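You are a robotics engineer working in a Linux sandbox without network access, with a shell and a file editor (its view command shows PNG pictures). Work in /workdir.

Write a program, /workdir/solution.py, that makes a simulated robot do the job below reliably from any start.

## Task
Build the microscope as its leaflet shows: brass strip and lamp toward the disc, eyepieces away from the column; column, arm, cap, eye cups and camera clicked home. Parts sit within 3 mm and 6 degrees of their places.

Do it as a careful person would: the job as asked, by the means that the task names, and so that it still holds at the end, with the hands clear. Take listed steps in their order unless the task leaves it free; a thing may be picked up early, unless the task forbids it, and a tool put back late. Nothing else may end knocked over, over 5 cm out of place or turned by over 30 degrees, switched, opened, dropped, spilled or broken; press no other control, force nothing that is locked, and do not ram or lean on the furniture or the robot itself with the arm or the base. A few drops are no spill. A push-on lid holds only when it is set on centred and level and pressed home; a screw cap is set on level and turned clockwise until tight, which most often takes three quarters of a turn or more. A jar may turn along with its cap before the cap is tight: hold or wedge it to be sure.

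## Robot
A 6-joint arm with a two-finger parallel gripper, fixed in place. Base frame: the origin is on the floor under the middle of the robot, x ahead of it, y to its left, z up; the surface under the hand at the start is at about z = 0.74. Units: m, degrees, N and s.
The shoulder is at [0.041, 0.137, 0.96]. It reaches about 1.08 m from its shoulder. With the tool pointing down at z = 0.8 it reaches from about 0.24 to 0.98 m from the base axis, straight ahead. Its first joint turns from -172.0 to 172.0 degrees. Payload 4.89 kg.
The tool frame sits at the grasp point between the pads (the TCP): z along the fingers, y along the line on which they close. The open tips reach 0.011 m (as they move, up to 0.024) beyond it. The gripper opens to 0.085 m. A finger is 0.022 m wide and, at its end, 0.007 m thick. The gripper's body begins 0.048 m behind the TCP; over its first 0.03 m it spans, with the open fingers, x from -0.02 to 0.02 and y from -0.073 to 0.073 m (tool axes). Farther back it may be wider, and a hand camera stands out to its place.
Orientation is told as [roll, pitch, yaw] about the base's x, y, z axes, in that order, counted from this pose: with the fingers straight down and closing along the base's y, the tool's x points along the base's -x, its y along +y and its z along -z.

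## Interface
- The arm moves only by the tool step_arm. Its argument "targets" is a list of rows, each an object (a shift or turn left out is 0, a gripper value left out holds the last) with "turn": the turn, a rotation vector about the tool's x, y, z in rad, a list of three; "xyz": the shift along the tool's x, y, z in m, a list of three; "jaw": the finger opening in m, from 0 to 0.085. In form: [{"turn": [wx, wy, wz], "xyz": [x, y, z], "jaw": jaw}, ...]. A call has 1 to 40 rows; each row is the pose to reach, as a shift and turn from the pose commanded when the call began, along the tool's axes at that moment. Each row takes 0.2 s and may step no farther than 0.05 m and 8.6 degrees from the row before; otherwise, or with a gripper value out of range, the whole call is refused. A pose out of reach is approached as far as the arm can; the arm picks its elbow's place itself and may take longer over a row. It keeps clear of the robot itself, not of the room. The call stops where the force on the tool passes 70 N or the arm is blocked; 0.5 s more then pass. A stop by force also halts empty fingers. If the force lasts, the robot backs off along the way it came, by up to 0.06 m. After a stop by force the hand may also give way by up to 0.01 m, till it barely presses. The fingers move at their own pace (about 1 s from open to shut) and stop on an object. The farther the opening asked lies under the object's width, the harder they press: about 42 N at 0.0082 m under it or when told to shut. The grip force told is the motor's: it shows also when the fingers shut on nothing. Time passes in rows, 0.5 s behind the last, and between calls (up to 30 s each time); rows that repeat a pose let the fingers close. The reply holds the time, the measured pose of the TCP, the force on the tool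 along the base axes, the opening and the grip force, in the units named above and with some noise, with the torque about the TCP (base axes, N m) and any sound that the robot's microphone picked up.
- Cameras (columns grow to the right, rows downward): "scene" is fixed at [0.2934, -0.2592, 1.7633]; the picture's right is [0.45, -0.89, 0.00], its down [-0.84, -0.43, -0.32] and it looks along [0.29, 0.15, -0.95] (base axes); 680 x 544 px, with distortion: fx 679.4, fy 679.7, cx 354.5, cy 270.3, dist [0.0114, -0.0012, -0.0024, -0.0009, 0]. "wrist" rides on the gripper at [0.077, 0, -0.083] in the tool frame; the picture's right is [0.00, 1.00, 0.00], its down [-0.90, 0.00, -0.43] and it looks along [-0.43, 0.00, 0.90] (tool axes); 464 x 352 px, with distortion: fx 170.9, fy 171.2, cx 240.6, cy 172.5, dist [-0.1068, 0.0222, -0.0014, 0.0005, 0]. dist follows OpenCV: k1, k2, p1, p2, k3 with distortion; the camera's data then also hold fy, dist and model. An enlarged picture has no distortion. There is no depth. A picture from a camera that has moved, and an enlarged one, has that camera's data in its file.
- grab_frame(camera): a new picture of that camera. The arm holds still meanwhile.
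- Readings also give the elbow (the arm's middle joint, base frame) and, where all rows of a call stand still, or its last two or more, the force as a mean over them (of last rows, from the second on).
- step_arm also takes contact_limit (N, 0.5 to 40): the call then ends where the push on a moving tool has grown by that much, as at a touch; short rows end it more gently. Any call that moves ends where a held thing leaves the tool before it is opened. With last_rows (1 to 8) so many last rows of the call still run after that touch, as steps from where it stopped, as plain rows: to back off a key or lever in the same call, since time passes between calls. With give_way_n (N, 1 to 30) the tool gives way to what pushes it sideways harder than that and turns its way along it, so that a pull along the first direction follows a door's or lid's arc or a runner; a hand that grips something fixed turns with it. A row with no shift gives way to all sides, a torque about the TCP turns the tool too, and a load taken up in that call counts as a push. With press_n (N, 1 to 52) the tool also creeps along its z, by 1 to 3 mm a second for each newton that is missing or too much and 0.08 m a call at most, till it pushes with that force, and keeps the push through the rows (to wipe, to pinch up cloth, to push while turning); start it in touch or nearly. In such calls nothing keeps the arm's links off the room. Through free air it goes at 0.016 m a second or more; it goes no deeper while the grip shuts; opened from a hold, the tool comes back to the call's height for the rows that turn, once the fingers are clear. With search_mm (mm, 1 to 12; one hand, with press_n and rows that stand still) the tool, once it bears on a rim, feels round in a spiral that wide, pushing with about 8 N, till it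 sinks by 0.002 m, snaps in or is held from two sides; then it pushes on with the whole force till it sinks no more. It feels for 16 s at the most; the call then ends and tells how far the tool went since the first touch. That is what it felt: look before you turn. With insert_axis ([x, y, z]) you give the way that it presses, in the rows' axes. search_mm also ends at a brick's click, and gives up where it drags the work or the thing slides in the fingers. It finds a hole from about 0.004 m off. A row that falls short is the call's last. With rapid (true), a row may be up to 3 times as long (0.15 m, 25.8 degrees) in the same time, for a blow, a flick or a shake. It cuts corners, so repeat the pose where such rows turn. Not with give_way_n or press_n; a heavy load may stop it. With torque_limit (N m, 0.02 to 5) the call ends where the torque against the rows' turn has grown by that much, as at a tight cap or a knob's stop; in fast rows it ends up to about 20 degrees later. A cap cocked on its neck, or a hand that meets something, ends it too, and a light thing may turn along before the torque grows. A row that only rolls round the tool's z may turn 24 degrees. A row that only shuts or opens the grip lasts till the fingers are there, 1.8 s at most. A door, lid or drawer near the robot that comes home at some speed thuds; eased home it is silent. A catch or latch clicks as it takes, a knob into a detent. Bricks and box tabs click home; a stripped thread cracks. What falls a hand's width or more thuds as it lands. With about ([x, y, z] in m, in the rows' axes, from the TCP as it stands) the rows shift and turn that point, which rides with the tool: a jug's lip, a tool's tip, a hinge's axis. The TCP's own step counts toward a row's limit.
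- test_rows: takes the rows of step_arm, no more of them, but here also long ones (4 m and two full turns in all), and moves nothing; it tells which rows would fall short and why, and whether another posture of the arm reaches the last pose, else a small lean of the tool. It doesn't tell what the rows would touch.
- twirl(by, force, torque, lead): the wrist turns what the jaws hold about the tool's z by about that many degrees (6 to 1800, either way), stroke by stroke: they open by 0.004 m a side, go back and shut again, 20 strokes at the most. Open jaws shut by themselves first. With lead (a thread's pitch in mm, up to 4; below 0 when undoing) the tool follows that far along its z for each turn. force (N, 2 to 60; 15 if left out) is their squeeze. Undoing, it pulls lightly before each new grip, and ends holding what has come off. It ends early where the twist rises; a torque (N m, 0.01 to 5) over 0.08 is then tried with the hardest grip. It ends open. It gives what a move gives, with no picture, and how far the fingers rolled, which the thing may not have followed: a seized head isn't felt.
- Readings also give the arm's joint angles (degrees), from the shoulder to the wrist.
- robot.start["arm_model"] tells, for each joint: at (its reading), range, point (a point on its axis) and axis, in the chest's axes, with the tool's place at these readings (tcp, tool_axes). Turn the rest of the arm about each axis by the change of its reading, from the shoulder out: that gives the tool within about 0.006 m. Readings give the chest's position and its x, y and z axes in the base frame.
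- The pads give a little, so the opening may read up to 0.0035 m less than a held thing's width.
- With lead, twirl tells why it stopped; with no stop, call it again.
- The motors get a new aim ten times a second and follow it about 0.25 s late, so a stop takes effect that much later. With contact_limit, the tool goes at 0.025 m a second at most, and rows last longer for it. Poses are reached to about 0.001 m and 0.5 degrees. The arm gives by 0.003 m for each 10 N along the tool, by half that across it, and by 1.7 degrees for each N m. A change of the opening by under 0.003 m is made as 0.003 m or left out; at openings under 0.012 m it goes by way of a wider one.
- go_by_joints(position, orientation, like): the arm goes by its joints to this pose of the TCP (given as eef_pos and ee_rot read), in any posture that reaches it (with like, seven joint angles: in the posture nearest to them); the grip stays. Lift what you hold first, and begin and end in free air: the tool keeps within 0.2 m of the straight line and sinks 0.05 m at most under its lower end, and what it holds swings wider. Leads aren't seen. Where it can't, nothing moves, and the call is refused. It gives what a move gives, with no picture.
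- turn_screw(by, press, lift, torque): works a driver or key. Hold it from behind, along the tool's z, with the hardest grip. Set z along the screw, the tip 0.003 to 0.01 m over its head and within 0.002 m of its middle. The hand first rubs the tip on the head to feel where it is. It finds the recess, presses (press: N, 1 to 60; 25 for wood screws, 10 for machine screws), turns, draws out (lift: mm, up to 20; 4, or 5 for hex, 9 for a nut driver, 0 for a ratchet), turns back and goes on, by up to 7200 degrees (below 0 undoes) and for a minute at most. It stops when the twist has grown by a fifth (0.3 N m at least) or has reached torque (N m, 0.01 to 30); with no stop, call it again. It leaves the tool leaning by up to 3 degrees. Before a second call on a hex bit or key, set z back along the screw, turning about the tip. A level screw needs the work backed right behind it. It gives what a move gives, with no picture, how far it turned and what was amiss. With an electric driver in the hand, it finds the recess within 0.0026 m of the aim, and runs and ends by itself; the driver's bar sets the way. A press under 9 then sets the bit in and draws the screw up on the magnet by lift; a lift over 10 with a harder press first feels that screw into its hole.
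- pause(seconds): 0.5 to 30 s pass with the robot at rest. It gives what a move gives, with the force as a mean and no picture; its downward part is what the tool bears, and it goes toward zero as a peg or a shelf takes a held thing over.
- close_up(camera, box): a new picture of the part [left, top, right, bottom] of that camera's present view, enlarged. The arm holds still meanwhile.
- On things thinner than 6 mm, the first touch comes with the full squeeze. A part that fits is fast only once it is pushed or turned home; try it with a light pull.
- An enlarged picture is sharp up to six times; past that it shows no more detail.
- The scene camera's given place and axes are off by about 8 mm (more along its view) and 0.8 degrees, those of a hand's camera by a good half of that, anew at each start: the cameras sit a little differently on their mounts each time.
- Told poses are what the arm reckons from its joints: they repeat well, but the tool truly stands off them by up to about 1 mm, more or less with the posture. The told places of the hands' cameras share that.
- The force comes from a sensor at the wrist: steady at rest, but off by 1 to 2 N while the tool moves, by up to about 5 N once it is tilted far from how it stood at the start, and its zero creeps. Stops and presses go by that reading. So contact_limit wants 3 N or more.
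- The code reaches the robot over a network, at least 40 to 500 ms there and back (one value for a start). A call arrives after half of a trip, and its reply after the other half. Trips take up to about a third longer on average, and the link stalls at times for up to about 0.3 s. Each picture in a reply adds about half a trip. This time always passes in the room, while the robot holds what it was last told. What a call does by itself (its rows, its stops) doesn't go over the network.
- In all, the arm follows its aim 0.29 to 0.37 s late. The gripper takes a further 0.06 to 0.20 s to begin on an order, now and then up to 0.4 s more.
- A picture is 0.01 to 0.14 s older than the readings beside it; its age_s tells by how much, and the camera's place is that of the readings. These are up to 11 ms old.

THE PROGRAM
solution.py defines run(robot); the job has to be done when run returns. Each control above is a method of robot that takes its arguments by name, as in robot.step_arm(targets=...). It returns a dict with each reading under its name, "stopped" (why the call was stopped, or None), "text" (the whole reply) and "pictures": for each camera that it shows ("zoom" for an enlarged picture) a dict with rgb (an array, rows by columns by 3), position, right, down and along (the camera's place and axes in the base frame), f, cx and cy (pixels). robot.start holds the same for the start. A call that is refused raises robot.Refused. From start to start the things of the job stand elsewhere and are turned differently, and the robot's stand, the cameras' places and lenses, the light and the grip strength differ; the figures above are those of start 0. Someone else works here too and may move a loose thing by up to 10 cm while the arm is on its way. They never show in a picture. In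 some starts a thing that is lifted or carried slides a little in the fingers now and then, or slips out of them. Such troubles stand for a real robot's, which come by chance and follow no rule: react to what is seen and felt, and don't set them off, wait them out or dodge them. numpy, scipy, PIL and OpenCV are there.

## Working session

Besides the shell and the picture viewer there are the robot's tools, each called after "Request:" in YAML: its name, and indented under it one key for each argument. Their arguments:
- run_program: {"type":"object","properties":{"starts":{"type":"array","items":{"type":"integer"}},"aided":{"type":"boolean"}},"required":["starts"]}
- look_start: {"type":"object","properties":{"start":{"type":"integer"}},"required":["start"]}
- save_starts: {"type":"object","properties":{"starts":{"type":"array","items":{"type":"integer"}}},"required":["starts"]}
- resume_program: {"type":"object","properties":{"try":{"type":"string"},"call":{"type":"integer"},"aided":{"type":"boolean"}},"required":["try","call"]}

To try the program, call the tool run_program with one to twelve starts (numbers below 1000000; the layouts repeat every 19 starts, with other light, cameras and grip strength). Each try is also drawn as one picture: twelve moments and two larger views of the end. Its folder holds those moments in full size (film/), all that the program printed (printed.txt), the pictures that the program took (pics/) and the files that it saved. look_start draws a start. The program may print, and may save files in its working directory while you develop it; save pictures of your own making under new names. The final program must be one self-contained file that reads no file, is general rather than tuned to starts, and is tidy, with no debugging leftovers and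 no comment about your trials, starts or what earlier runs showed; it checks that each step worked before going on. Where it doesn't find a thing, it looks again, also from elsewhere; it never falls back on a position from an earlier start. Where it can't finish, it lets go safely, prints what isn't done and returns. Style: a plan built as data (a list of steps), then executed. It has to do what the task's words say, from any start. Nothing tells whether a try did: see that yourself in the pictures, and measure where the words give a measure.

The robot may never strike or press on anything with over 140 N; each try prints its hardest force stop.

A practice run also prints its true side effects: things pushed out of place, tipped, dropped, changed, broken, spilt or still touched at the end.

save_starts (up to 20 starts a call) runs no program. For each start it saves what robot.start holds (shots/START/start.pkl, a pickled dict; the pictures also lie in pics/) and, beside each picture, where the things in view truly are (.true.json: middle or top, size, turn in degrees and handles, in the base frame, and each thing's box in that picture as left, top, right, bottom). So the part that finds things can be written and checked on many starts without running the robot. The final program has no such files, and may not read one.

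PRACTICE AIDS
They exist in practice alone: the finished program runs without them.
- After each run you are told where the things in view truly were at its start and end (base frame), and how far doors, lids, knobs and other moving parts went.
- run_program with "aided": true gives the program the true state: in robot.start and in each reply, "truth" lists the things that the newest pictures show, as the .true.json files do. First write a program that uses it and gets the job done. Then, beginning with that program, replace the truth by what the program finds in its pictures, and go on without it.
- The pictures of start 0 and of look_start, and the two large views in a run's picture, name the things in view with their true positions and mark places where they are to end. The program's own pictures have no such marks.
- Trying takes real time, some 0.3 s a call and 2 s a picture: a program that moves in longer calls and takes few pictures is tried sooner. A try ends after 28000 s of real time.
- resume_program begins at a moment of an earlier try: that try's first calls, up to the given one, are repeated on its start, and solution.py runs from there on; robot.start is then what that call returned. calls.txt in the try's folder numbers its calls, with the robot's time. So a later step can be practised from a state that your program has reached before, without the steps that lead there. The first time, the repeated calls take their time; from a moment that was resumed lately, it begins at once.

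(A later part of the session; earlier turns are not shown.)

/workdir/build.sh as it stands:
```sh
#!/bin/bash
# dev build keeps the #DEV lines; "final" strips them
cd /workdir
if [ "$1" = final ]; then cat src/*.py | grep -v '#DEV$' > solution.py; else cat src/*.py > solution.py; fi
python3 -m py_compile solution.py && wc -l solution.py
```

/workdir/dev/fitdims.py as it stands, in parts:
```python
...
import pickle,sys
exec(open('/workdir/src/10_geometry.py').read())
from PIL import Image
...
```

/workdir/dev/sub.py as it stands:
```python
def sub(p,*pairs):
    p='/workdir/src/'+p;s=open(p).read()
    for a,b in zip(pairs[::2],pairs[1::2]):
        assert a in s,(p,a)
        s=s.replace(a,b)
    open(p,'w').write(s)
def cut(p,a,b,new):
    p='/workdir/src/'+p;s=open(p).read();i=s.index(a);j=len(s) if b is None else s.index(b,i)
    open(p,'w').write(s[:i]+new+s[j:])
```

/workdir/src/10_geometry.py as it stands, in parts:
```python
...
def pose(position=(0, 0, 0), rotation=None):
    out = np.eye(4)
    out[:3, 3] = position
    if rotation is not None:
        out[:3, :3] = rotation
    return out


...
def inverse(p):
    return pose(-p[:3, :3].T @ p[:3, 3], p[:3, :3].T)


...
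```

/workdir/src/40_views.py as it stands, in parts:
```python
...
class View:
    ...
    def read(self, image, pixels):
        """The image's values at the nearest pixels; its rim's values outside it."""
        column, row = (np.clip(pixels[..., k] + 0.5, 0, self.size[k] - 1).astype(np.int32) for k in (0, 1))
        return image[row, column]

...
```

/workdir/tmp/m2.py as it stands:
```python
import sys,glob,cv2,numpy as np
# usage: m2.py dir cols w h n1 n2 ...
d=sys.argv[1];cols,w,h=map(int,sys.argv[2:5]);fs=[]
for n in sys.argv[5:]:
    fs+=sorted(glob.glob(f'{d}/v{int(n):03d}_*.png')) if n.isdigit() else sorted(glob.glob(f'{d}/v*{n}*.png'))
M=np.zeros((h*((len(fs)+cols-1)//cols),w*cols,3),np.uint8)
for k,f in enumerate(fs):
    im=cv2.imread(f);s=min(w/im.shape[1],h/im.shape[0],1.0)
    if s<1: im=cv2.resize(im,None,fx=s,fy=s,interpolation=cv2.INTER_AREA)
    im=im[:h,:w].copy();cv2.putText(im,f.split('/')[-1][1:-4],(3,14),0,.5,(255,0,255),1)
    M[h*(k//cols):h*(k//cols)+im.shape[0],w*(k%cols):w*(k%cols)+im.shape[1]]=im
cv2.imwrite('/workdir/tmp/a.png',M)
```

```bash
cd /workdir && grep "STEP head" -A 68 runs/010_start0/log.txt | cut -c1-200; echo; grep "STEP left eyep" -A 32 runs/010_start2/log.txt | cut -c1-200;  grep "STEP sleeve" -A 12 runs/010_start2/log.txt | cut -c1-200
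```

```text
[ 331.8] STEP head 49
[ 331.8]   plan 0.25 direct True started False grasp [-0.   0.  49.5] [ 0. -0. -1.] 0.056 pick [ 0.  0. -1.] put [-0.  0. -1.] [0.01 1.   0.  ]
[ 335.6]   travel top 0.944 miss [0.23 1.12 0.24][-0.  0.21 0.27]
[ 335.6]     refit near 0.75 [ 0.11 0.  -0.24][-0.04 0.02 -0.08] far 0.75 [ 0.11 -0.02 -0.29][-0.06 0.01 -0.07]
[ 342.0]   shut width 55.6 of 56.0 force 41.3 [-0.5 -0.7 -0.2] miss [ 0.12 -0.58 0.28][-0.36 -0.01 -0.15]
[ 344.1]     refit near 0.73 [-0.27 -0.  -0.21][ 0.19 -0.13 -0.1 ] far 0.73 [-0.27 -0.  -0.22][ 0.19 -0.14 -0.1 ]
[ 347.3]   travel top 0.985 miss [-0.01 0.43 0.12][-0.2 -0.2  0.29]
[ 347.3]     refit near 0.70 [-0.02 0.03 0. ][-0.1  0.01 -0.01] far 0.69 [-0.02 0.03 0. ][-0.12 0.02 -0.01]
[ 347.3]     refit near 0.80 [ 0.14 -0.1 -0.05][ 0.03 -0.17 0.02] far 0.81 [ 0.2 -0.08 -0.05][ 0.04 -0.31 -0.81]
[ 349.7]     refit near 0.69 [-0.03 0.02 0.01][-0.  0.01 0.03] far 0.67 [-0.07 0.01 0.03][ 0.03 -0.02 0.01]
[ 349.7]     refit near 0.80 [ 0.14 -0.1 -0.05][ 0.03 -0.17 0.02] far 0.81 [ 0.2 -0.08 -0.05][ 0.04 -0.31 -0.81]
[ 351.4]   over: left 21.9 of 14 [-0.8  0.04 21.95][ 0.01 -0.17 0.15] F [ 0.41 -0.69 -3.2 ] w 55.6
[ 356.8]   bottom: left -0.1 of 14 [ 0.61 -0.24 -0.05][ 0.01 -0.17 0.15] F [ 0.61 -0.59 -3.4 ] w 55.6
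[ 356.8]     refit near 0.71 [ 0.01 -0.05 -0. ][ 0.11 -0.  -0. ] far 0.71 [-0.  -0.05 -0. ][ 0.11 -0.01 0.01]
[ 356.8]   checked: left -0.0 of 14 [ 0.6 -0.27 -0.06][-0.1 -0.17 0.15] F [ 0.61 -0.59 -3.4 ] w 55.6
[ 360.6]     refit near 0.73 [ 0.4 -0.  -0.14][ 0.08 -0.03 -0.11] far 0.74 [ 0.45 0.04 -0.21][ 0.22 -0.03 -0.09]
[ 360.6]   misfit [ 0.73  0.44 -0.14  0.09  0.04] in foot frame [-0.55 0.41 0.69][ 0.08 -0.03 -0.73]
[ 360.6] STEP left eyepiece 51
[ 360.6]   plan 0.69 direct True started False grasp [ 0.    0.   46.15] [ 0. -0. -1.] 0.0305 pick [ 0.  0. -1.] put [ 0.5  -0.01 -0.87] [-0.74  0.51 -0.43]
[ 367.7]   travel top 1.001 miss [ 0.42 0.38 -0.19][-0.14 0.01 0.07]
[ 367.7]     refit near 0.71 [ 0.28 -0.43 -0.48][-0.31 -0.29 1.56] far 0.72 [ 0.34 -0.45 -0.52][-0.42 -0.45 4.25]
[ 373.9]   shut width 29.9 of 30.5 force 41.6 [ 0.1 -1.   0.2] miss [ 0.66 -0.12 0.5 ][-0.04 -0.2  0.02]
[ 376.0]     refit near 0.74 [ 0.02 0.51 -0.22][-0.03 -0.29 -0.43] far 0.74 [ 0.03 0.51 -0.23][-0.02 -0.3 -0.61]
[ 380.0]   travel top 1.029 miss [-0.5  0.03 -0.61][ 0.06 -0.28 -0.13]
[ 380.0]     refit near 0.74 [-0.01 -0.09 0.25][ 0.16 0.22 -0.33] far 0.73 [-0.07 -0.09 0.35][ 0.18 0.3 -2.14]
[ 380.0]     refit near 0.69 [-0.1 -0.09 -0.17][0.23 0.02 0.03] far 0.68 [-0.08 -0.02 -0.23][ 0.25 -0.02 0.02]
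[ 382.0]     refit near 0.72 [ 0.01 0.08 -0.02][-0.12 0.06 -0.32] far 0.72 [ 0.03 0.09 -0.04][-0.17 0.07 -2.69]
[ 382.0]     refit near 0.66 [-0.1  0.07 -0.06][ 0.24 -0.02 0.03] far 0.67 [-0.13 0.12 -0.04][ 0.36 -0.05 0.04]
[ 383.6]   over: left 28.1 of 20 [ 0.05 -0.29 28.1 ][-0.18 -0.02 0.05] F [-0.35 -0.11 -0.75] w 29.9
[ 387.6]   slide: left 5.1 of 20 [0.07 0.14 4.96][ 0.21 0.06 -0.24] F [-0.35 -1.04 -0.54] w 29.9
[ 389.8]   bottom: left -0.3 of 20 [ 0.12 0.36 -0.49][ 0.21 0.06 -0.24] F [ 0.41 -1.85 -0.74] w 29.9
[ 389.8]     refit near 0.65 [ 0.27 0.09 -0.26][-0.19 0.35 0.15] far 0.59 [-6.14 -0.35 -2.88][ 1.22 -27.21  0.9 ]
[ 389.8]   checked: left -0.1 of 20 [ 0.04 0.45 -0.24][ 0.6  0.16 -0.38] F [ 0.41 -1.85 -0.74] w 29.9
[ 393.6]     refit near 0.57 [-0.45 -0.31 -0.7 ][ 0.34 -0.05 -0.03] far 0.60 [ 0.27 1.04 -1.9 ][ 2.5 -1.83 7.63]
[ 393.6]   misfit [ 0.57  0.44 -2.07  0.76  0.  ] in foot frame [-1.22 1.57 -1.12][ 0.29 -0.03 -0.75]
[ 393.6] STEP right eyepiece 55
[ 393.6]   plan 0.38 direct True started False grasp [-0.   -0.   46.15] [-0.  0. -1.] 0.0305 pick [ 0.  0. -1.] put [ 0.5  -0.01 -0.87] [-0.61  0.71 -0.35]
[ 398.8]   travel top 1.02 miss [0.85 0.54 0.13][ 0.01 -0.14 0.08]
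[ 398.8]     refit near 0.74 [ 0.24 -0.32 -0.42][-0.31 -0.29 -1.02] far 0.74 [ 0.25 -0.34 -0.37][-0.44 -0.41 -1.67]
[ 405.2]   shut width 29.6 of 30.5 force 41.5 [ 0.3 -1.  -0.2] miss [-0.17 -0.37 -0.15][-0.18 -0.08 0.09]
[ 407.3]     refit near 0.74 [-0.26 -0.32 -0.18][ 0.11 -0.28 0.38] far 0.74 [-0.25 -0.32 -0.2 ][ 0.12 -0.29 0.8 ]
[ 411.7]   travel top 1.029 miss [ 0.42 1.37 -1.97][-0.27 0.05 0.14]
[ 411.7]     refit near 0.73 [ 0.  -0.02 0.01][0.01 0.09 0.16] far 0.58 [ 2.28 0.06 -4.22][ 0.13 -1.31 1.93]
[ 411.7]     refit near 0.44 [-0.4 -0.53 -0.89][-0.51 -0.59 0.86] far 0.36 [ 0.19 1.82 -1.83][ 0.31 -0.02 0.99]
[ 413.8]     refit near 0.74 [ 0.04 -0.03 0.11][-0.06 0.1  0.2 ] far 0.74 [ 0.01 -0.03 0.15][-0.06 0.13 1.66]
[ 413.8]     refit near 0.44 [-0.06 0.14 -1.15][-0.47 -0.57 0.84] far 0.42 [ 0.87 3.13 -4.15][ 0.14 -0.4  2.02]
[ 415.5]   over: left 30.9 of 20 [-0.35 -0.1 30.96][ 0.21 0.14 -0.08] F [-0.92 -0.68 -0.58] w 29.6
[ 419.8]   slide: left 3.7 of 20 [0.16 0.51 1.7 ][-0.31 0.02 0.22] F [-0.86 -2.32 -1.11] w 29.6
[ 422.1]   bottom: left -2.5 of 20 [ 0.19 0.01 -5. ][-0.42 -0.18 0.2 ] F [-0.14 -1.06  0.21] w 29.6
[ 422.1]     refit near 0.62 [ 0.36 0.14 -0.34][-0.18 0.5  0.28] far 0.58 [-6.55 0.19 -2.51][ -0.44 -27.4  0.82]
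[ 422.1]   checked: left -2.2 of 20 [ 0.11 0.15 -4.6 ][ 0.08 0.06 -0.11] F [-0.14 -1.06  0.21] w 29.6
[ 425.8]     refit near 0.15 [-0.69 0.1  0.16][ 0.04 -0.08 -0.08] far 0.13 [-2.21 4.79 8. ][10.06 -3.65 -0.89]
[ 425.8]   misfit [  0.15   5.85 -39.7    5.4    0.  ] in foot frame [ -3.25 21.08 -26.83][-0.69 0.02 0.02]
[ 425.8] MISHAP the eyepiece is not in its place
[ 429.2]   travel top 1.08 miss [ 0.78 -0.27 -2.1 ][0.6 0. 0.1]
[ 432.5]   travel top 1.08 miss [-0.31 0.13 -0.2 ][-0.1 -0.3 -0. ]
[ 435.5]   travel top 1.08 miss [-0.5  0.53 -0.7 ][-0.1 0.4 -0.1]
[ 438.6]   travel top 1.08 miss [-0.39 -0.27 0. ][-0.1 -0.  0.4]
[ 438.6]     refit near 0.70 [-0.13 -0.15 0.11][ 0.  -0.  -0.09] far 0.70 [-0.13 -0.16 0.11][ 0.  -0.  -0.08]
[ 438.6]    find camera expected [0.68]
[ 438.6]    find eyepiece expected [0.2]
[ 438.6]    find eye cup expected [0.7]
[ 438.6]    find eye cup expected [0.53]
[ 438.6]    find camera adapter expected [0.52]
[ 438.6]    find eyepiece standing [0.31 0.28 0.25]
[ 438.6]    find eye cup standing [0.54 0.53 0.52]
[ 438.6]    find camera adapter standing [0.52 0.52 0.46]
[ 438.6]    find eyepiece tipped [0.4  0.38 0.36]
[ 438.6]    find eye cup tipped [0.59 0.54 0.54]

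[ 483.4] STEP left eyepiece 50
[ 483.4]   plan 0.68 direct True started False grasp [ 0.    0.   46.15] [ 0.  0. -1.] 0.0305 pick [ 0. -0. -1.] put [ 0.5   0.   -0.87] [-0.84  0.25 -0.48]
[ 491.5]   travel top 1.001 miss [-0.32 0.19 0.62][-0.14 -0.28 0.16]
[ 491.5]     refit near 0.75 [ 0.47 0.52 -0.37][-0.31 -0.22 0.14] far 0.74 [ 0.5  0.51 -0.3 ][-0.46 -0.44 0.46]
[ 499.6]   shut width 29.9 of 30.5 force 40.2 [0.6 0.1 0.1] miss [-0.4  0.34 0.19][-0.18 0.3  0.01]
[ 501.8]     refit near 0.74 [-0.14 0.03 -0.32][-0.12 -0.42 -0.1 ] far 0.59 [-3.84 0.13 0.06][ -0.8 -12.   0.43]
[ 507.5]   travel top 1.029 miss [ 1.74 1.32 -0.31][-0.11 0.42 -0.26]
[ 507.5]     refit near 0.76 [ 0.01 -0.03 0.13][0.15 0.1 0.11] far 0.76 [ 0.01 -0.02 0.13][0.13 0.13 1.49]
[ 507.5]     refit near 0.72 [-0.06 -0.82 -0.35][0.58 0.01 0.01] far 0.74 [-0.1 -0.88 -0.3 ][1.1 0.02 0.05]
[ 510.4]     refit near 0.76 [-0.01 -0.01 -0.01][-0.04 -0.02 0.06] far 0.76 [ 0.02 -0.01 -0.05][-0.02 -0.05 -1.1 ]
[ 510.4]     refit near 0.70 [ 0.12 -0.85 -0.34][ 0.63 0.04 -0.01] far 0.72 [ 0.04 -1.02 -0.27][1.09 0.05 0.01]
[ 512.9]   over: left 28.2 of 20 [ 0.59 -0.12 28.21][-0.23 -0.  -0.22] F [-1.19  0.35 -0.71] w 29.9
[ 517.6]   slide: left 4.8 of 20 [-0.23 -0.16 4.75][ 0.39 -0.01 -0.02] F [ 0.    0.1  -1.26] w 29.9
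[ 520.0]   bottom: left -0.8 of 20 [-0.1 -0.15 -0.93][ 0.39 -0.01 -0.02] F [-0.49 -0.06 -0.48] w 29.9
[ 520.0]     refit near 0.67 [ 0.21 0.12 -0.33][-0.33 0.22 0.13] far 0.58 [-5.63 -0.12 -1.31][ -0.32 -19.28  3.97]
[ 520.0]   checked: left -0.5 of 20 [-0.18 -0.09 -0.59][ 0.76 -0.08 -0.15] F [-0.49 -0.06 -0.48] w 29.9
[ 525.0]     refit near 0.46 [-0.55 -1.16 -0.09][-0.02 0.07 -0.6 ] far 0.40 [-0.45 1.65 3.02][19.83 -1.32 3.32]
[ 525.0]   misfit [ 0.46  4.67 -1.48 10.61  0.  ] in foot frame [-0.07 -4.  -2.85][-0.01 0.4  0.11]
[ 525.0] MISHAP the eyepiece does not sit right
[ 525.0]   plan 1.03 direct True started False grasp [-0.87 24.54 52.58] [ 0.02 -0.8  -1.08] 0.0305 pick [-0.12 -0.02 -1.58] put [-0.12 -0.23 -1.34] [-0.52 -0.08  0.36]
[ 202.8] STEP sleeve 33
[ 202.8]   plan 2.73 direct True started False grasp [-8.51  0.   43.9 ] [ 0.62 -0.   -0.79] 0.034 pick [ 0.11  0.61 -0.79] put [ 0.62  0.   -0.79] [-0.79 -0.   -0.62]
[ 210.5]   travel top 0.997 miss [-0.07 0.76 0.77][ 0.28 0.42 -0.12]
[ 210.5]     refit near 0.21 [0.49 0.78 0.24][ 0.24 -0.  -1.6 ] far 0.22 [ 0.19 -0.4 -1.78][-3.17 1.32 -4.88]
[ 210.5] MISHAP the sleeve is no longer where it was
[ 216.9]   travel top 1.08 miss [ 0.44 0.78 -0.2 ][-0.2 0.1 0.1]
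[ 222.7]   travel top 1.08 miss [-0.88 -0.62 -0.5 ][ 0.4 -0. -0.3]
[ 228.4]   travel top 1.08 miss [0.59 0.18 1. ][-0.2 -0.  0.1]
[ 234.1]   travel top 1.081 miss [-0.14 0.28 0.7 ][0. 0. 0.]
[ 234.1]     refit near 0.75 [-0.18 -0.38 0.13][-0.  -0.  0.02] far 0.75 [-0.19 -0.39 0.13][-0.  -0.  0.02]
[ 234.1]    find binocular head expected [0.71]
[ 234.1]    find focus arm expected [0.73]
[ 234.1]    find zoom body expected [0.74]
```

```bash
cd /workdir && python3 tmp/m2.py runs/010_start0 4 400 400 seat_head done_head _eyepiece && ls runs/010_start0 | grep -i "head\|eyep"
```

```text
v069_sight_binocular_head.png
v070_grip_binocular_head.png
v071_grip_binocular_head.png
v072_seat_head.png
v073_grip_binocular_head.png
v074_seat_head.png
v075_grip_binocular_head.png
v076_done_head.png
v077_sight_eyepiece.png
v078_grip_eyepiece.png
v079_grip_eyepiece.png
v080_seat_left_eyepiece.png
v081_grip_eyepiece.png
v082_seat_left_eyepiece.png
v083_grip_eyepiece.png
v084_done_left_eyepiece.png
v085_sight_eyepiece.png
v086_grip_eyepiece.png
v087_grip_eyepiece.png
v088_seat_right_eyepiece.png
v089_grip_eyepiece.png
v090_seat_right_eyepiece.png
v091_grip_eyepiece.png
v092_done_right_eyepiece.png
```

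View /workdir/tmp/a.png

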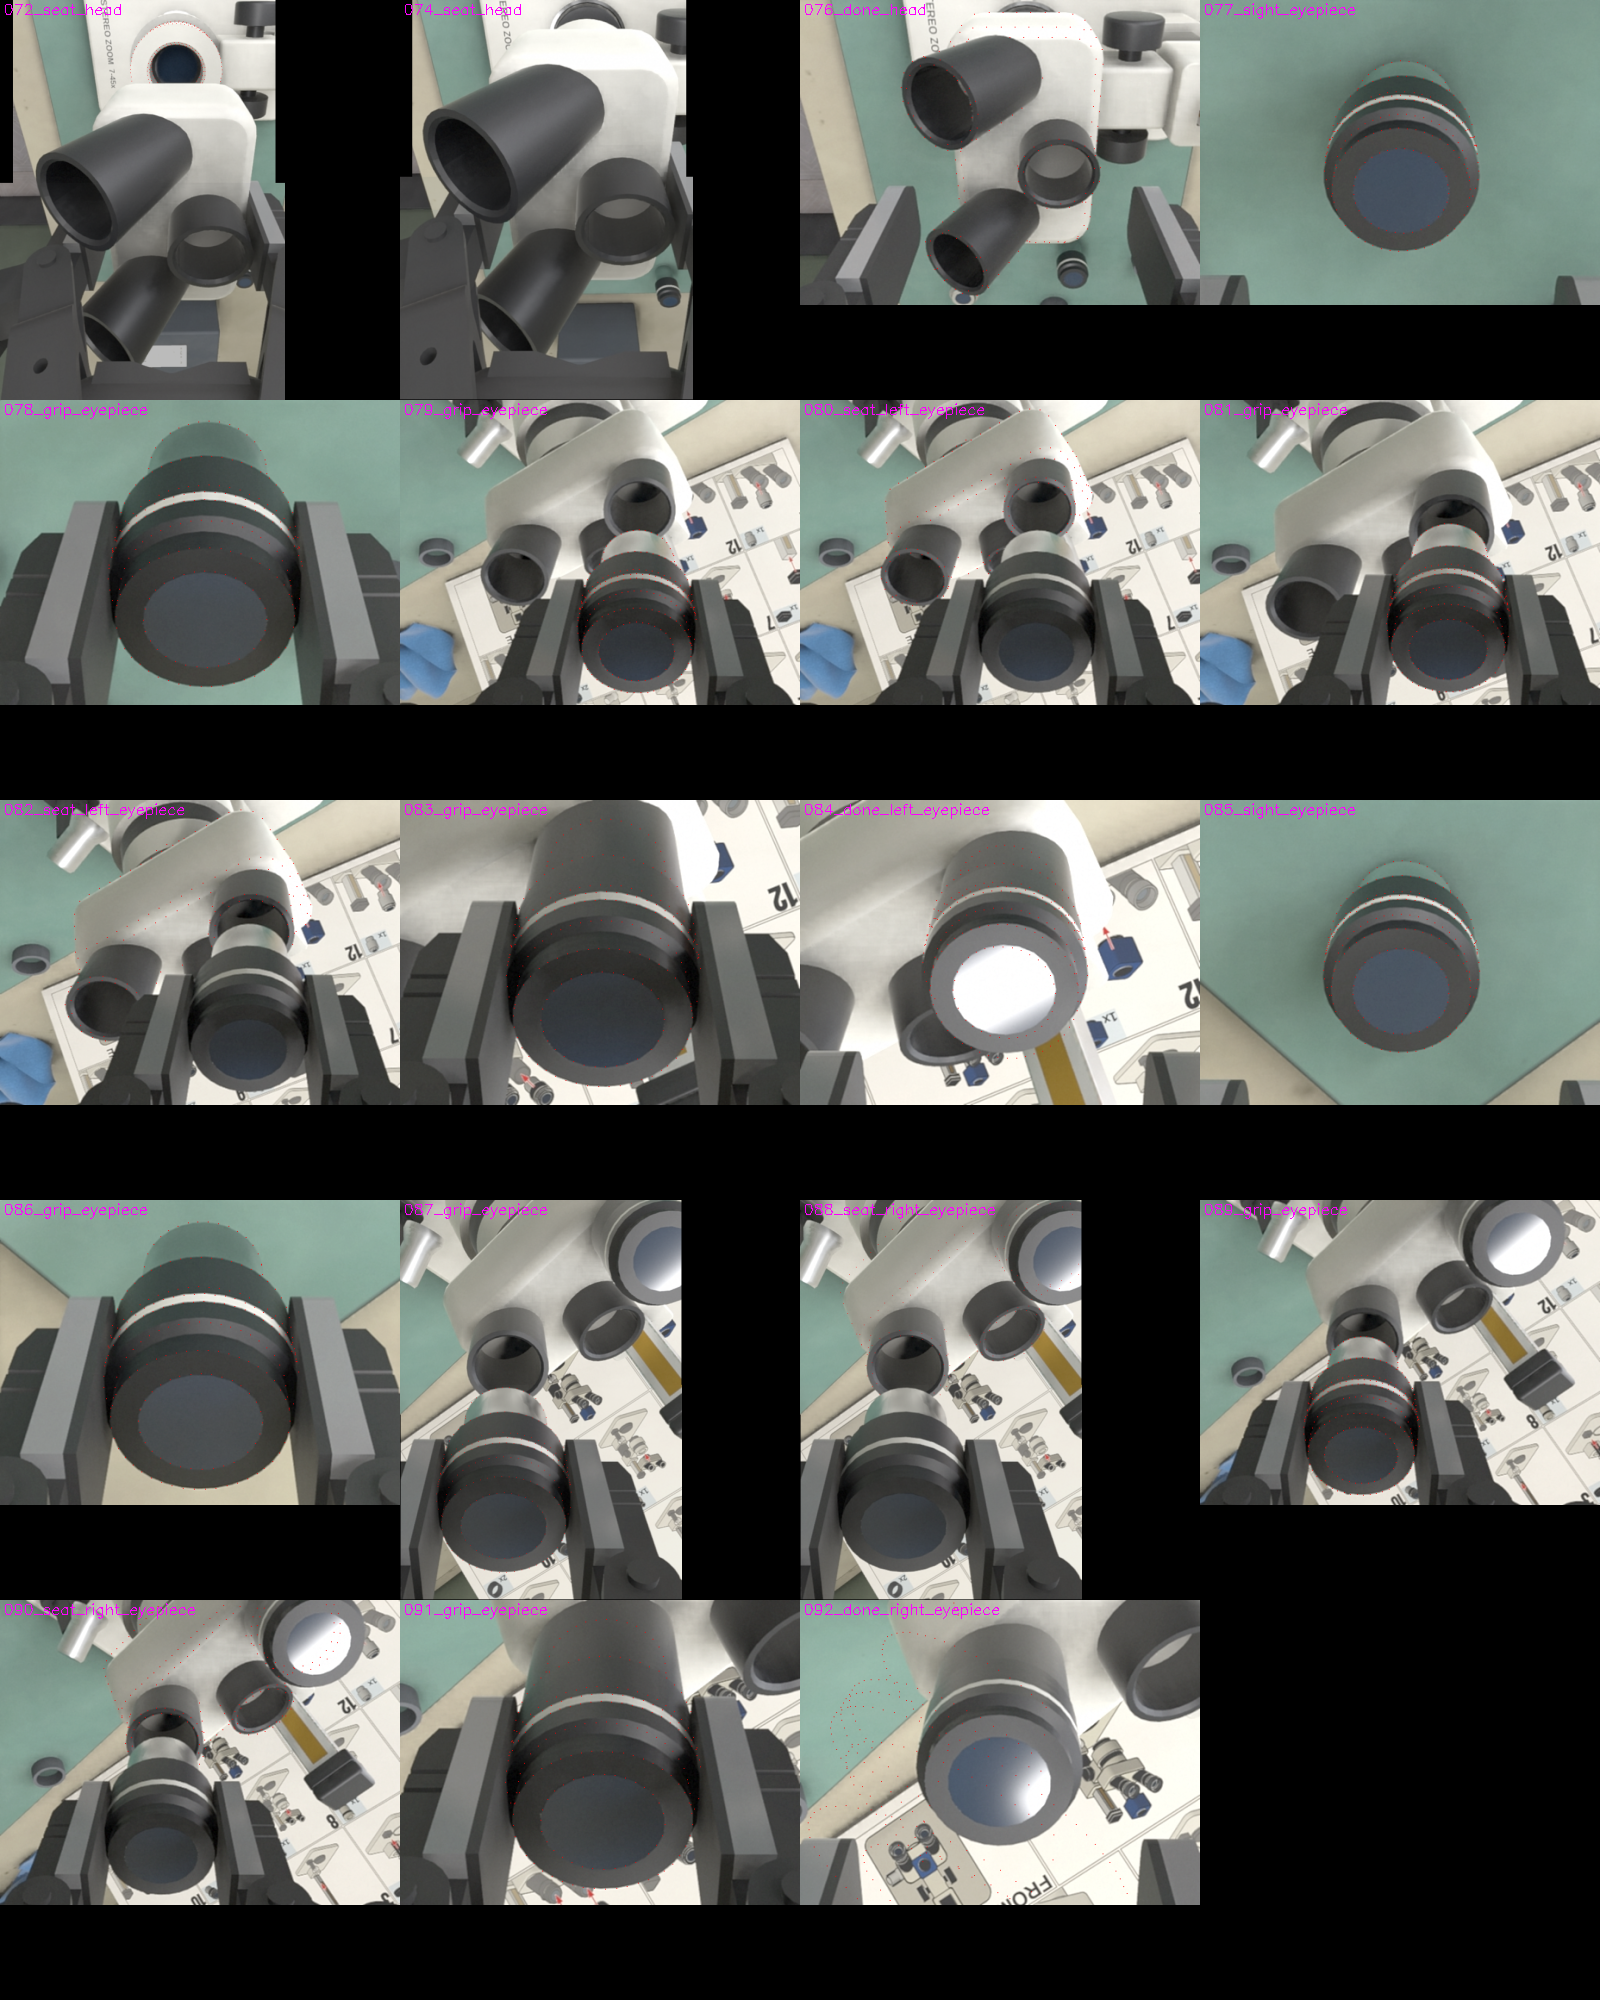

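```bash
cd /workdir && cat > tmp/e1.py <<'EOF'
exec(open('/workdir/dev/sub.py').read())
sub('10_geometry.py','''    return pose(-p[:3, :3].T @ p[:3, 3], p[:3, :3].T)''','''    return np.linalg.inv(p)''')
EOF
python3 tmp/e1.py && ./build.sh; grep -n "find sleeve" runs/010_start2/log.txt | cut -c1-100; grep "STEP sleeve" -A 50 runs/010_start2/log.txt | grep -v "find\|travel" | cut -c1-200; ls runs/010_start2 | grep -n "sleeve"; python3 tmp/m2.py runs/010_start2 3 500 400 sight_sleeve 8 
```

```text
1900 solution.py
20:[  54.6]    find sleeve standing [0.87 0.86 0.31]
97:[ 234.1]    find sleeve expected [0.]
104:[ 234.1]    find sleeve standing [0.72 0.72 0.31]
[ 202.8] STEP sleeve 33
[ 202.8]   plan 2.73 direct True started False grasp [-8.51  0.   43.9 ] [ 0.62 -0.   -0.79] 0.034 pick [ 0.11  0.61 -0.79] put [ 0.62  0.   -0.79] [-0.79 -0.   -0.62]
[ 210.5]     refit near 0.21 [0.49 0.78 0.24][ 0.24 -0.  -1.6 ] far 0.22 [ 0.19 -0.4 -1.78][-3.17 1.32 -4.88]
[ 210.5] MISHAP the sleeve is no longer where it was
[ 234.1]     refit near 0.75 [-0.18 -0.38 0.13][-0.  -0.  0.02] far 0.75 [-0.19 -0.39 0.13][-0.  -0.  0.02]
[ 234.1]   plan 2.71 direct True started False grasp [-8.51 -0.   43.9 ] [ 0.62 -0.   -0.79] 0.034 pick [ 0.1   0.61 -0.79] put [ 0.62  0.   -0.79] [-0.79 -0.   -0.62]
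[ 249.2]     refit near 0.91 [ 1.11 0.37 -0.28][-0.07 0.08 -1.4 ] far 0.91 [ 1.12 0.38 -0.28][-0.3  0.1 -1.46]
[ 257.3]   shut width 33.8 of 34.0 force 40.7 [ 1.3 -1.   0.9] miss [ 0.21 0.17 -0.09][-0.27 0.29 -0.12]
[ 259.7]     refit near 0.92 [ 0.06 0.03 -0.51][0.48 0.22 0.42] far 0.92 [ 0.09 0.02 -0.56][0.51 0.23 0.46]
[ 265.6]     refit near 0.94 [ 0.15 0.01 -0.16][-0.19 0.07 -0.33] far 0.94 [ 0.18 0.03 -0.2 ][-0.25 0.08 -0.4 ]
[ 265.6]     refit near 0.85 [-0.38 -0.56 0.32][-0.02 0.02 0.05] far 0.85 [ 0.24 -2.08 -0.35][-1.27 -0.03 -3.73]
[ 269.1]     refit near 0.94 [ 0.01 0.02 -0.16][-0.03 -0.32 -0.07] far 0.47 [1.06 0.52 1.13][-3.01 7.1  5.24]
[ 269.1]     refit near 0.84 [-0.17 -0.84 0.84][ 0.02 0.03 -0.52] far 0.83 [ 0.25 -1.78 0.8 ][-0.62 -0.02 -3. ]
[ 272.3]   over: left 164.3 of 156 [ 0.36  0.34 164.37][0.05 0.24 0.09] F [-0.2 -0.2 -0.7] w 33.8
[ 275.7]   caught: left 152.6 of 156 [ 0.56 -0.06 152.57][-0.03 -0.56 -0.27] F [ 1.1  -0.09 -1.1 ] w 33.8
[ 284.4]   slide: left 6.4 of 156 [0.46 0.23 6.37][-0.19 -0.26 -0.3 ] F [ 5.71 -1.17  0.6 ] w 33.8
[ 286.9]   bottom: left -0.1 of 156 [ 0.46 0.13 -0.13][-0.11 -0.06 -0.23] F [ 4.4   0.22 -0.6 ] w 33.8
[ 286.9]     refit near 0.93 [-0.14 -0.02 0.31][-0.06 0.34 0.12] far 0.93 [-0.16 0.02 0.34][-0.25 0.39 -0.05]
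[ 286.9]   checked: left -0.3 of 156 [ 0.89 0.07 -0.24][ 0.01 0.29 -0.29] F [ 4.4   0.22 -0.6 ] w 33.8
[ 292.5]     refit near 0.93 [-0.13 0.7 -0.46][-0.18 0.03 -0.1 ] far 0.94 [-0.14 0.88 -0.61][-0.43 0.06 -0.08]
[ 292.5]   misfit [ 0.93  0.65 -0.46  0.18  0.1 ] in foot frame [-0.32 -0.09 0.17][-0.18 0.03 -0.32]
[ 292.5] STEP focus arm 43
[ 292.5]   plan 2.43 direct True started False grasp [  0.   -14.3   40.91] [ 0.    0.5  -0.87] 0.044 pick [-0.49 -0.08 -0.87] put [ 0.5  -0.   -0.87] [ 0.87 -0.    0.5 ]
[ 299.1]     refit near 0.91 [-0.16 0.02 0.22][-0.04 -0.1 -0.02] far 0.92 [-0.16 0.01 0.29][-0.11 -0.19 -0.01]
[ 307.2]   shut width 43.9 of 44.0 force 40.8 [0.9 1.2 0.9] miss [0.52 0.11 0.38][-0.16 -0.32 0.02]
[ 309.5]     refit near 0.79 [-0.03 0.16 -0.08][ 0.07 0.1 -0.01] far 0.79 [-0.02 0.15 -0.09][0.07 0.1 0. ]
[ 319.6]     refit near 0.83 [ 0.04 0.03 -0.09][ 0.06 -0.08 0.02] far 0.83 [ 0.06 0.03 -0.15][ 0.07 -0.12 0.02]
[ 319.6]     refit near 0.94 [ 0.28 0.83 -0.13][-0.09 0.03 0.37] far 0.91 [0.33 1.05 0.33][-0.06 0.  0.15]
[ 323.0]     refit near 0.85 [-0.05 -0.  -0.02][-0.02 -0.05 0. ] far 0.85 [-0.05 -0.  -0.03][-0.01 -0.07 0. ]
[ 323.0]     refit near 0.89 [0.15 0.92 0.03][-0.09 0.02 0.6 ] far 0.81 [0.15 1.53 0.35][-0.04 0.03 1.12]
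40:v033_sight_sleeve.png
45:v038_sight_sleeve.png
46:v039_grip_sleeve.png
47:v040_grip_sleeve.png
48:v041_seat_sleeve.png
49:v042_grip_sleeve.png
50:v043_seat_sleeve.png
51:v044_grip_sleeve.png
52:v045_done_sleeve.png
```

Request:
run_program:
  starts: [0,12]

```text
start 0: the program crashed; ended at 557 s after 332 calls; force stops 0; side effects: none; picture: runs/011_start0/film.png
truly, at the start (base frame, m): microscope foot middle [0.556, -0.13, 0.773], turned -90.0 degrees; black stage disc middle [0.461, 0.205, 0.753], turned -90.0 degrees; spot lamp middle [0.697, 0.285, 0.775], turned -33.0 degrees; black spacer sleeve middle [0.555, 0.229, 0.77], turned 3.0 degrees; zoom body middle [0.66, -0.276, 0.783], turned -42.0 degrees; binocular head middle [0.492, -0.295, 0.788], turned -90.0 degrees; eyepiece middle [0.577, -0.348, 0.769], turned 47.0 degrees; eyepiece middle [0.631, -0.46, 0.769], turned -90.0 degrees; silver camera adapter middle [0.47, -0.374, 0.768], turned -99.0 degrees; square column middle [0.631, 0.14, 0.843], turned -90.0 degrees; focus arm middle [0.544, 0.04, 0.769], turned -90.0 degrees; column cap middle [0.475, 0.137, 0.756], turned -78.0 degrees; grey eye cup middle [0.659, -0.363, 0.755], turned 109.0 degrees; grey eye cup middle [0.562, -0.437, 0.755], turned 63.0 degrees; blue camera middle [0.456, -0.465, 0.768], turned -90.0 degrees; folded orange t-shirt middle [0.56, 0.486, 0.769], turned -89.0 degrees
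truly, at the end (base frame, m): microscope foot middle [0.556, -0.13, 0.773], turned -90.0 degrees; black stage disc middle [0.536, -0.13, 0.769], turned -105.0 degrees; spot lamp middle [0.536, -0.191, 0.799], turned -89.0 degrees; black spacer sleeve middle [0.63, -0.13, 0.82], turned -90.0 degrees; zoom body middle [0.536, -0.13, 0.861], turned -29.0 degrees; binocular head middle [0.444, -0.292, 0.787], turned -98.0 degrees; eyepiece middle [0.577, -0.348, 0.769], turned 47.0 degrees; eyepiece middle [0.631, -0.46, 0.769], turned -90.0 degrees; silver camera adapter middle [0.47, -0.374, 0.768], turned -99.0 degrees; square column middle [0.631, -0.13, 0.859], turned -90.0 degrees; focus arm middle [0.578, -0.13, 0.864], turned -90.0 degrees; column cap middle [0.631, -0.13, 0.954], turned -90.0 degrees; grey eye cup middle [0.659, -0.363, 0.755], turned 109.0 degrees; grey eye cup middle [0.562, -0.437, 0.755], turned 63.0 degrees; blue camera middle [0.456, -0.465, 0.768], turned -90.0 degrees; address label middle [0.499, -0.6, 0.815], turned -90.0 degrees
head: the binocular head is no longer where it was
head: no binocular head is to be seen
head: no binocular head is to be seen
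Traceback (most recent call last):
  File "solution.py", line 1895, in run
    job.do(step)
    ~~~~~~^^^^^^
  File "solution.py", line 1865, in do
    self.look_round(step)
    ~~~~~~~~~~~~~~~^^^^^^
  File "solution.py", line 1592, in look_round
    self.find_parts(views, hints)
    ~~~~~~~~~~~~~~~^^^^^^^^^^^^^^
  File "solution.py", line 1576, in find_parts
    scene.find(loose, views, hints)
    ~~~~~~~~~~^^^^^^^^^^^^^^^^^^^^^
  File "solution.py", line 1114, in find
    rated = self.candidates(thing, guesses[thing], evidence)
  File "solution.py", line 1095, in candidates
    place = fit(thing.shape, guess, spread(4, 4, 8, 8), views, others, (3, 2, 1.2, 0.6, 0), count=140)
  File "solution.py", line 779, in fit
    frame = pose(apply(guess, shape.middle), None if axes is None else axes[:3, :3])
                 ~~~~~^^^^^^^^^^^^^^^^^^^^^
  File "solution.py", line 64, in apply
    return np.asarray(points) @ p[:3, :3].T + p[:3, 3]
                                ~^^^^^^^^
TypeError: 'NoneType' object is not subscriptable

start 12: the program ran to its end; ended at 670 s after 402 calls; force stops 0; side effects: none; picture: runs/011_start12/film.png
truly, at the start (base frame, m): microscope foot middle [0.656, 0.02, 0.773], turned -90.0 degrees; black stage disc middle [0.561, 0.355, 0.753], turned -90.0 degrees; spot lamp middle [0.808, 0.261, 0.775], turned 164.0 degrees; black spacer sleeve middle [0.51, 0.222, 0.77], turned 89.0 degrees; zoom body middle [0.758, -0.127, 0.783], turned 177.0 degrees; binocular head middle [0.54, -0.15, 0.788], turned 58.0 degrees; eyepiece middle [0.733, -0.197, 0.769], turned -34.0 degrees; eyepiece middle [0.707, -0.341, 0.769], turned 5.0 degrees; silver camera adapter middle [0.678, -0.201, 0.768], turned 117.0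 degrees; square column middle [0.731, 0.29, 0.843], turned -90.0 degrees; focus arm middle [0.644, 0.19, 0.769], turned -90.0 degrees; column cap middle [0.556, 0.28, 0.756], turned -90.0 degrees; grey eye cup middle [0.651, -0.25, 0.755], turned 90.0 degrees; grey eye cup middle [0.761, -0.328, 0.755], turned -10.0 degrees; blue camera middle [0.644, -0.336, 0.768], turned -122.0 degrees; green work board middle [0.636, 0.02, 0.757], turned -90.0 degrees
truly, at the end (base frame, m): microscope foot middle [0.656, 0.02, 0.773], turned -90.0 degrees; black stage disc middle [0.637, 0.019, 0.769], turned -137.0 degrees; spot lamp middle [0.636, -0.041, 0.799], turned -90.0 degrees; black spacer sleeve middle [0.732, 0.02, 0.82], turned 0.0 degrees; zoom body middle [0.637, 0.02, 0.861], turned 176.0 degrees; binocular head middle [0.632, 0.022, 0.921], turned -107.0 degrees; eyepiece middle [0.621, 0.058, 0.955], turned -49.0 degrees; eyepiece middle [0.707, -0.341, 0.769], turned 5.0 degrees; silver camera adapter middle [0.678, -0.201, 0.768], turned 117.0 degrees; square column middle [0.731, 0.02, 0.859], turned -90.0 degrees; focus arm middle [0.679, 0.02, 0.864], turned -90.0 degrees; column cap middle [0.731, 0.02, 0.954], turned -90.0 degrees; grey eye cup middle [0.651, -0.25, 0.755], turned 90.0 degrees; grey eye cup middle [0.761, -0.328, 0.755], turned -10.0 degrees; blue camera middle [0.644, -0.336, 0.768], turned -122.0 degrees; green work board middle [0.636, 0.02, 0.757], turned -90.0 degrees
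left eyepiece: the eyepiece does not sit right
left eyepiece: the eyepiece does not sit right
left eyepiece: the eyepiece does not sit right
left eyepiece: the eyepiece does not sit right
left eyepiece: the eyepiece does not sit right
left eyepiece: the eyepiece does not sit right
left eyepiece: the eyepiece does not sit right
left eyepiece: the eyepiece does not sit right
Stopped: the left eyepiece could not be built in
Not done: left eyepiece, right eyepiece, left eye cup, right eye cup, camera adapter, camera
```

```bash
cd /workdir && grep "STEP head" -A 70 runs/011_start0/log.txt | grep -v "travel" | grep "head\|MISH\|refit"| cut -c1-200 | head -24; echo; grep "STEP head" -A 62 runs/011_start12/log.txt | cut -c1-200; ls runs/011_start0 | tail -32 | head -14
```

```text
[ 333.4] STEP head 48
[ 337.2]     refit near 0.09 [-0.38 -0.45 -0.01][-0.01 -0.07 0.2 ] far 0.14 [-4.17 -0.8  1.34][-2.12 3.48 1.23]
[ 337.2] MISHAP the binocular head is no longer where it was
[ 350.9]     refit near 0.74 [-0.7 -0.18 0.1 ][ 0.  -0.  0.07] far 0.74 [-0.71 -0.18 0.1 ][ 0.  -0.  0.06]
[ 350.9]    find binocular head expected [0.01]
[ 350.9]    find binocular head standing [0.35 0.3  0.24]
[ 350.9]    find binocular head tipped [0.36 0.33 0.33]
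[ 350.9]    find binocular head again [0.43 0.35 0.33]
[ 350.9]    find binocular head again [0.45 0.36 0.36]
[ 394.0]    find binocular head expected [0.3]
[ 394.0]    find binocular head standing [0.35 0.31 0.24]
[ 394.0]    find binocular head tipped [0.36 0.35 0.33]
[ 394.0]    find binocular head again [0.35 0.33 0.33]
[ 394.0]    find binocular head again [0.36 0.35 0.33]
[ 394.0] MISHAP no binocular head is to be seen
[ 435.7]     refit near 0.73 [-0.02 -0.02 0.08][ 0.  -0.  -0.01] far 0.73 [-0.02 -0.03 0.08][ 0.  -0.  -0.01]
[ 435.7]    find binocular head expected [0.03]
[ 435.7]    find binocular head standing [0.35 0.34 0.23]
[ 435.7]    find binocular head tipped [0.35 0.33 0.32]
[ 435.7]    find binocular head again [0.42 0.36 0.33]
[ 435.7]    find binocular head again [0.41 0.35 0.33]
[ 476.8]    find binocular head expected [0.27]
[ 476.8]    find binocular head standing [0.34 0.28 0.23]
[ 476.8]    find binocular head tipped [0.35 0.34 0.32]

[ 374.9] STEP head 53
[ 374.9]   plan 0.42 direct True started False grasp [ 0.   0.  49.5] [-0. -0. -1.] 0.056 pick [ 0.  0. -1.] put [-0.  0. -1.] [-0.  1.  0.]
[ 379.8]   travel top 0.943 miss [ 0.53 -0.29 0.24][-0.28 -0.06 0.08]
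[ 379.8]     refit near 0.74 [ 0.07 -0.32 0.06][ 0.03 -0.04 0.01] far 0.74 [ 0.08 -0.32 0.05][ 0.06 -0.08 0.02]
[ 386.5]   shut width 55.6 of 56.0 force 35.6 [ 1.9 -1.6  1.2] miss [-0.44 -0.67 0.48][-0.26 0.07 -0.03]
[ 388.8]     refit near 0.71 [ 0.21 -0.01 -0.18][0.18 0.  0.17] far 0.71 [ 0.22 -0.  -0.19][ 0.19 -0.  0.16]
[ 395.9]   travel top 0.985 miss [ 0.02 0.14 -0.4 ][ 0.09 -0.1  0.31]
[ 395.9]     refit near 0.70 [ 0.05 0.05 -0.03][-0.01 0.01 -0.13] far 0.70 [ 0.05 0.05 -0.03][-0.  0.01 -0.13]
[ 395.9]     refit near 0.84 [-0.03 -0.07 -0.04][ 0.05 -0.23 -0.04] far 0.84 [ 0.09 -0.05 -0.12][ 0.07 -0.47 0.19]
[ 398.8]     refit near 0.69 [-0.09 -0.01 0.04][ 0.01 -0.01 0.03] far 0.69 [-0.1 -0.01 0.06][ 0.01 -0.01 0.03]
[ 398.8]     refit near 0.84 [-0.03 -0.07 -0.04][ 0.05 -0.23 -0.04] far 0.84 [ 0.09 -0.05 -0.12][ 0.07 -0.47 0.19]
[ 400.8]   over: left 21.7 of 14 [ 0.19 -0.81 21.69][ 0.11 0.19 -0.04] F [ 0.   0.1 -3.1] w 55.6
[ 406.3]   bottom: left -0.2 of 14 [ 0.21 0.69 -0.21][-0.19 -0.21 -0.04] F [ 0.1 -0.4 -2.9] w 55.6
[ 406.3]     refit near 0.71 [ 0.08 -0.01 -0.05][0.02 0.05 0.03] far 0.71 [ 0.08 -0.02 -0.05][0.02 0.05 0.04]
[ 406.3]   checked: left -0.1 of 14 [ 0.14 0.68 -0.16][-0.21 -0.16 -0.07] F [ 0.1 -0.4 -2.9] w 55.6
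[ 410.8]     refit near 0.74 [ 0.06 0.56 -0.25][-0.02 -0.13 -0.16] far 0.74 [ 0.11 0.55 -0.3 ][-0.02 -0.21 -0.13]
[ 410.8]   misfit [ 0.74  0.57 -0.25  0.13  0.23] in foot frame [0.17 1.32 0.49][-0.02 -0.13 -0.28]
[ 410.8] STEP left eyepiece 54
[ 410.8]   plan 0.71 direct True started False grasp [-0.    0.   46.15] [ 0.  0. -1.] 0.0305 pick [-0.  0. -1.] put [ 0.5  -0.   -0.87] [-0.84  0.26 -0.48]
[ 418.2]   travel top 1.001 miss [0.19 0.22 0.5 ][ 0.08 -0.05 -0.02]
[ 418.2]     refit near 0.72 [ 0.7 -0.37 -0.55][-0.15 -0.15 -1.01] far 0.72 [ 0.8 -0.47 -0.69][-0.39 -0.33 -1.04]
[ 424.9]   shut width 30.0 of 30.5 force 36.3 [ 0.  -0.5  0.4] miss [ 0.06 -0.08 -0.45][ 0.23 0.09 -0.02]
[ 427.0]     refit near 0.72 [-0.25 0.22 0.05][ 0.07 -0.37 -0.22] far 0.54 [-3.13 0.02 0.52][ 0.88 -8.96 -1.74]
[ 431.5]   travel top 1.028 miss [-0.03 -0.41 -0.29][0.03 0.26 0.19]
[ 431.5]     refit near 0.74 [ 0.02 -0.01 0.16][ 0.02 0.11 -0.01] far 0.75 [-0.07 -0.01 0.31][0.09 0.18 0.96]
[ 431.5]     refit near 0.70 [ 0.15 -0.64 -0.32][0.13 0.06 0.15] far 0.70 [ 0.15 -0.58 -0.37][0.16 0.08 0.18]
[ 433.7]     refit near 0.73 [-0.02 -0.  0.01][0.09 0.02 0.13] far 0.74 [-0.03 -0.01 0.02][0.08 0.03 1.23]
[ 433.7]     refit near 0.69 [ 0.11 -0.5 -0.16][0.05 0.13 0.08] far 0.69 [ 0.11 -0.51 -0.18][0.06 0.15 0.08]
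[ 435.5]   over: left 27.6 of 20 [-0.19 -0.27 27.62][-0.1 -0.29 -0.01] F [-0.03  0.21  0.86] w 30.0
[ 439.8]   slide: left 5.2 of 20 [0.22 0.05 5.16][ 0.17 0.48 -0.04] F [-0.32  0.29  0.34] w 30.0
[ 442.2]   bottom: left -0.1 of 20 [ 0.58 0.17 -0.1 ][ 0.12 0.4 -0.03] F [0.59 0.36 0.42] w 30.0
[ 442.2]     refit near 0.66 [ 0.14 -0.09 -0.23][ 0.18 0.19 -0.07] far 0.66 [ 0.06 -0.04 -0.16][0.04 0.08 0.22]
[ 442.2]   checked: left 0.1 of 20 [0.52 0.18 0.13][0.06 0.65 0.04] F [0.59 0.36 0.42] w 30.0
[ 446.4]     refit near 0.72 [-0.18 -0.32 -0.17][ 0.16 -0.05 0.62] far 0.78 [ 0.02 1.66 -2. ][3.03 0.16 0.08]
[ 446.4]   misfit [ 0.78  2.76 -1.97  3.03  0.  ] in foot frame [0.17 4.29 0.05][ 3.03 0.09 -0.05]
[ 446.4] MISHAP the eyepiece does not sit right
[ 446.4]   plan 1.03 direct True started False grasp [-0.    5.22 50.47] [-0.   -0.26 -0.97] 0.0305 pick [ 0.31  0.   -0.95] put [ 0.27  0.07 -0.96] [-0.94  0.25 -0.24]
[ 452.4]   travel top 1.038 miss [-0.67 -0.44 -0.21][ 0.05 0.12 -0.14]
[ 452.4]     refit near 0.82 [-0.86 0.39 1.18][-0.36 -1.58 1.39] far 0.81 [-1.24 0.38 1.39][-1.35 -1.17 2.9 ]
[ 459.4]   shut width 30.0 of 30.5 force 35.5 [ 0.1 -0.1  0.5] miss [-0.12 0.15 0.2 ][-0.04 -0.1 -0.09]
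[ 461.5]     refit near 0.70 [0.3 0.19 0.79][0.97 2.2 0.34] far 0.77 [ 1.47 0.39 -0. ][ 0.19 3.32 -0.3 ]
[ 464.1]   travel top 1.04 miss [ 0.23 0.05 -0.12][-0.08 0.28 0.02]
[ 464.1]     refit near 0.76 [ 0.33 -0.06 0.07][ 0.15 0.83 -0.29] far 0.76 [ 0.26 -0.12 0.19][ 0.54 0.99 -1.41]
[ 464.1]     refit near 0.71 [-0.5 -0.2 -0.14][ 0.28 -0.06 -2.15] far 0.71 [-0.44 -0.15 -0.08][ 0.33 -0.12 -2.41]
[ 466.1]     refit near 0.76 [ 0.03 -0.02 0.02][ 0.15 0.15 -0.47] far 0.76 [ 0.02 -0.03 0.04][ 0.26 0.14 -0.6 ]
[ 466.1]     refit near 0.70 [-0.42 -0.23 0.08][ 0.28 -0.06 -2.41] far 0.71 [-0.43 -0.25 0.14][ 0.33 -0.09 -2.5 ]
[ 467.9]   over: left 27.7 of 20 [ 1.35 0.45 27.67][-0.02 0.01 0.11] F [-0.01  0.02 -0.36] w 30.0
[ 472.2]   slide: left 4.9 of 20 [-0.18 0.01 4.94][0.08 0.02 0.13] F [ 0.19  0.06 -0.  ] w 30.0
[ 474.6]   bottom: left -0.7 of 20 [-0.26 0.2 -0.71][0.08 0.02 0.13] F [ 0.39  0.06 -0.32] w 30.0
[ 474.6]     refit near 0.72 [ 0.06 0.03 -0.18][ 0.01 -0.12 -0.01] far 0.76 [-1.41 0.11 0.71][ 0.69 -1.93 -3.88]
[ 474.6]   checked: left -0.5 of 20 [-0.3  0.11 -0.52][0.2 0.01 0.13] F [ 0.39  0.06 -0.32] w 30.0
[ 478.8]     refit near 0.78 [-0.39 0.44 -0.61][ 0.28 -0.15 -0.22] far 0.84 [-0.34 1.71 -0.98][ 3.72 -0.26 -0.57]
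[ 478.8]   misfit [ 0.84  3.08 -0.93  3.73  0.  ] in foot frame [-0.75 4.97 1.06][ 3.72 -0.02 -3.23]
[ 478.8] MISHAP the eyepiece does not sit right
[ 478.8]   plan 1.03 direct True started False grasp [ 0.    5.22 50.47] [ 0.   -0.26 -0.97] 0.0305 pick [ 0.32 -0.02 -0.95] put [ 0.26 -0.01 -0.97] [-0.96  0.04 -0.26]
[ 485.0]   travel top 1.039 miss [ 0.13 -0.36 0.1 ][ 0.14 -0.3  0.08]
[ 485.0]     refit near 0.83 [-0.1 -0.02 0.38][ 0.32 -0.64 0.26] far 0.82 [-0.18 -0.02 0.37][-0.15 -0.43 0.97]
[ 491.8]   shut width 30.0 of 30.5 force 35.8 [0.4 0.3 0.2] miss [-0.69 -0.09 -0.12][ 0.08 -0.07 0.22]
[ 494.0]     refit near 0.71 [0.53 0.38 0.34][-0.03 1.71 -1.53] far 0.66 [-1.42 0.2 -2.68][ -0.51 -10.71  2.7 ]
[ 496.2]   travel top 1.04 miss [-0.64 0.09 0.18][ 0.12 -0.25 0.14]
[ 496.2]     refit near 0.76 [ 0.62 -0.22 0.05][0.58 1.87 0.16] far 0.64 [-1.33 0.25 0.06][-0.79 -3.81 -0.52]
[ 496.2]     refit near 0.69 [-0.35 0.23 -0.2 ][ 0.29 -0.07 -3.36] far 0.71 [-0.27 0.3 -0.19][ 0.41 -0.14 -3.61]
[ 498.2]     refit near 0.79 [ 0.06 -0.08 0.01][0.21 0.32 0.03] far 0.79 [ 0.09 -0.09 -0.01][0.18 0.35 0.34]
v055_grip_column_cap.png
v056_seat_column_cap.png
v057_grip_column_cap.png
v058_seat_column_cap.png
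v059_grip_column_cap.png
v060_done_column_cap.png
v061_sight_zoom_body.png
v062_grip_zoom_body.png
v063_grip_zoom_body.png
v064_seat_zoom_body.png
v065_grip_zoom_body.png
v066_seat_zoom_body.png
v067_grip_zoom_body.png
v068_done_zoom_body.png
```

```bash
cd /workdir && ls runs/011_start0 | grep "^v0\(69\|7\)"; python3 tmp/m2.py runs/011_start0 3 640 480 69 70 71 72 75 76
```

```text
v069_sight_binocular_head.png
v070_survey.png
v071_survey.png
v072_survey.png
v073_survey.png
v074_survey.png
v075_survey.png
v076_survey.png
v077_survey.png
v078_survey.png
v079_survey.png
```

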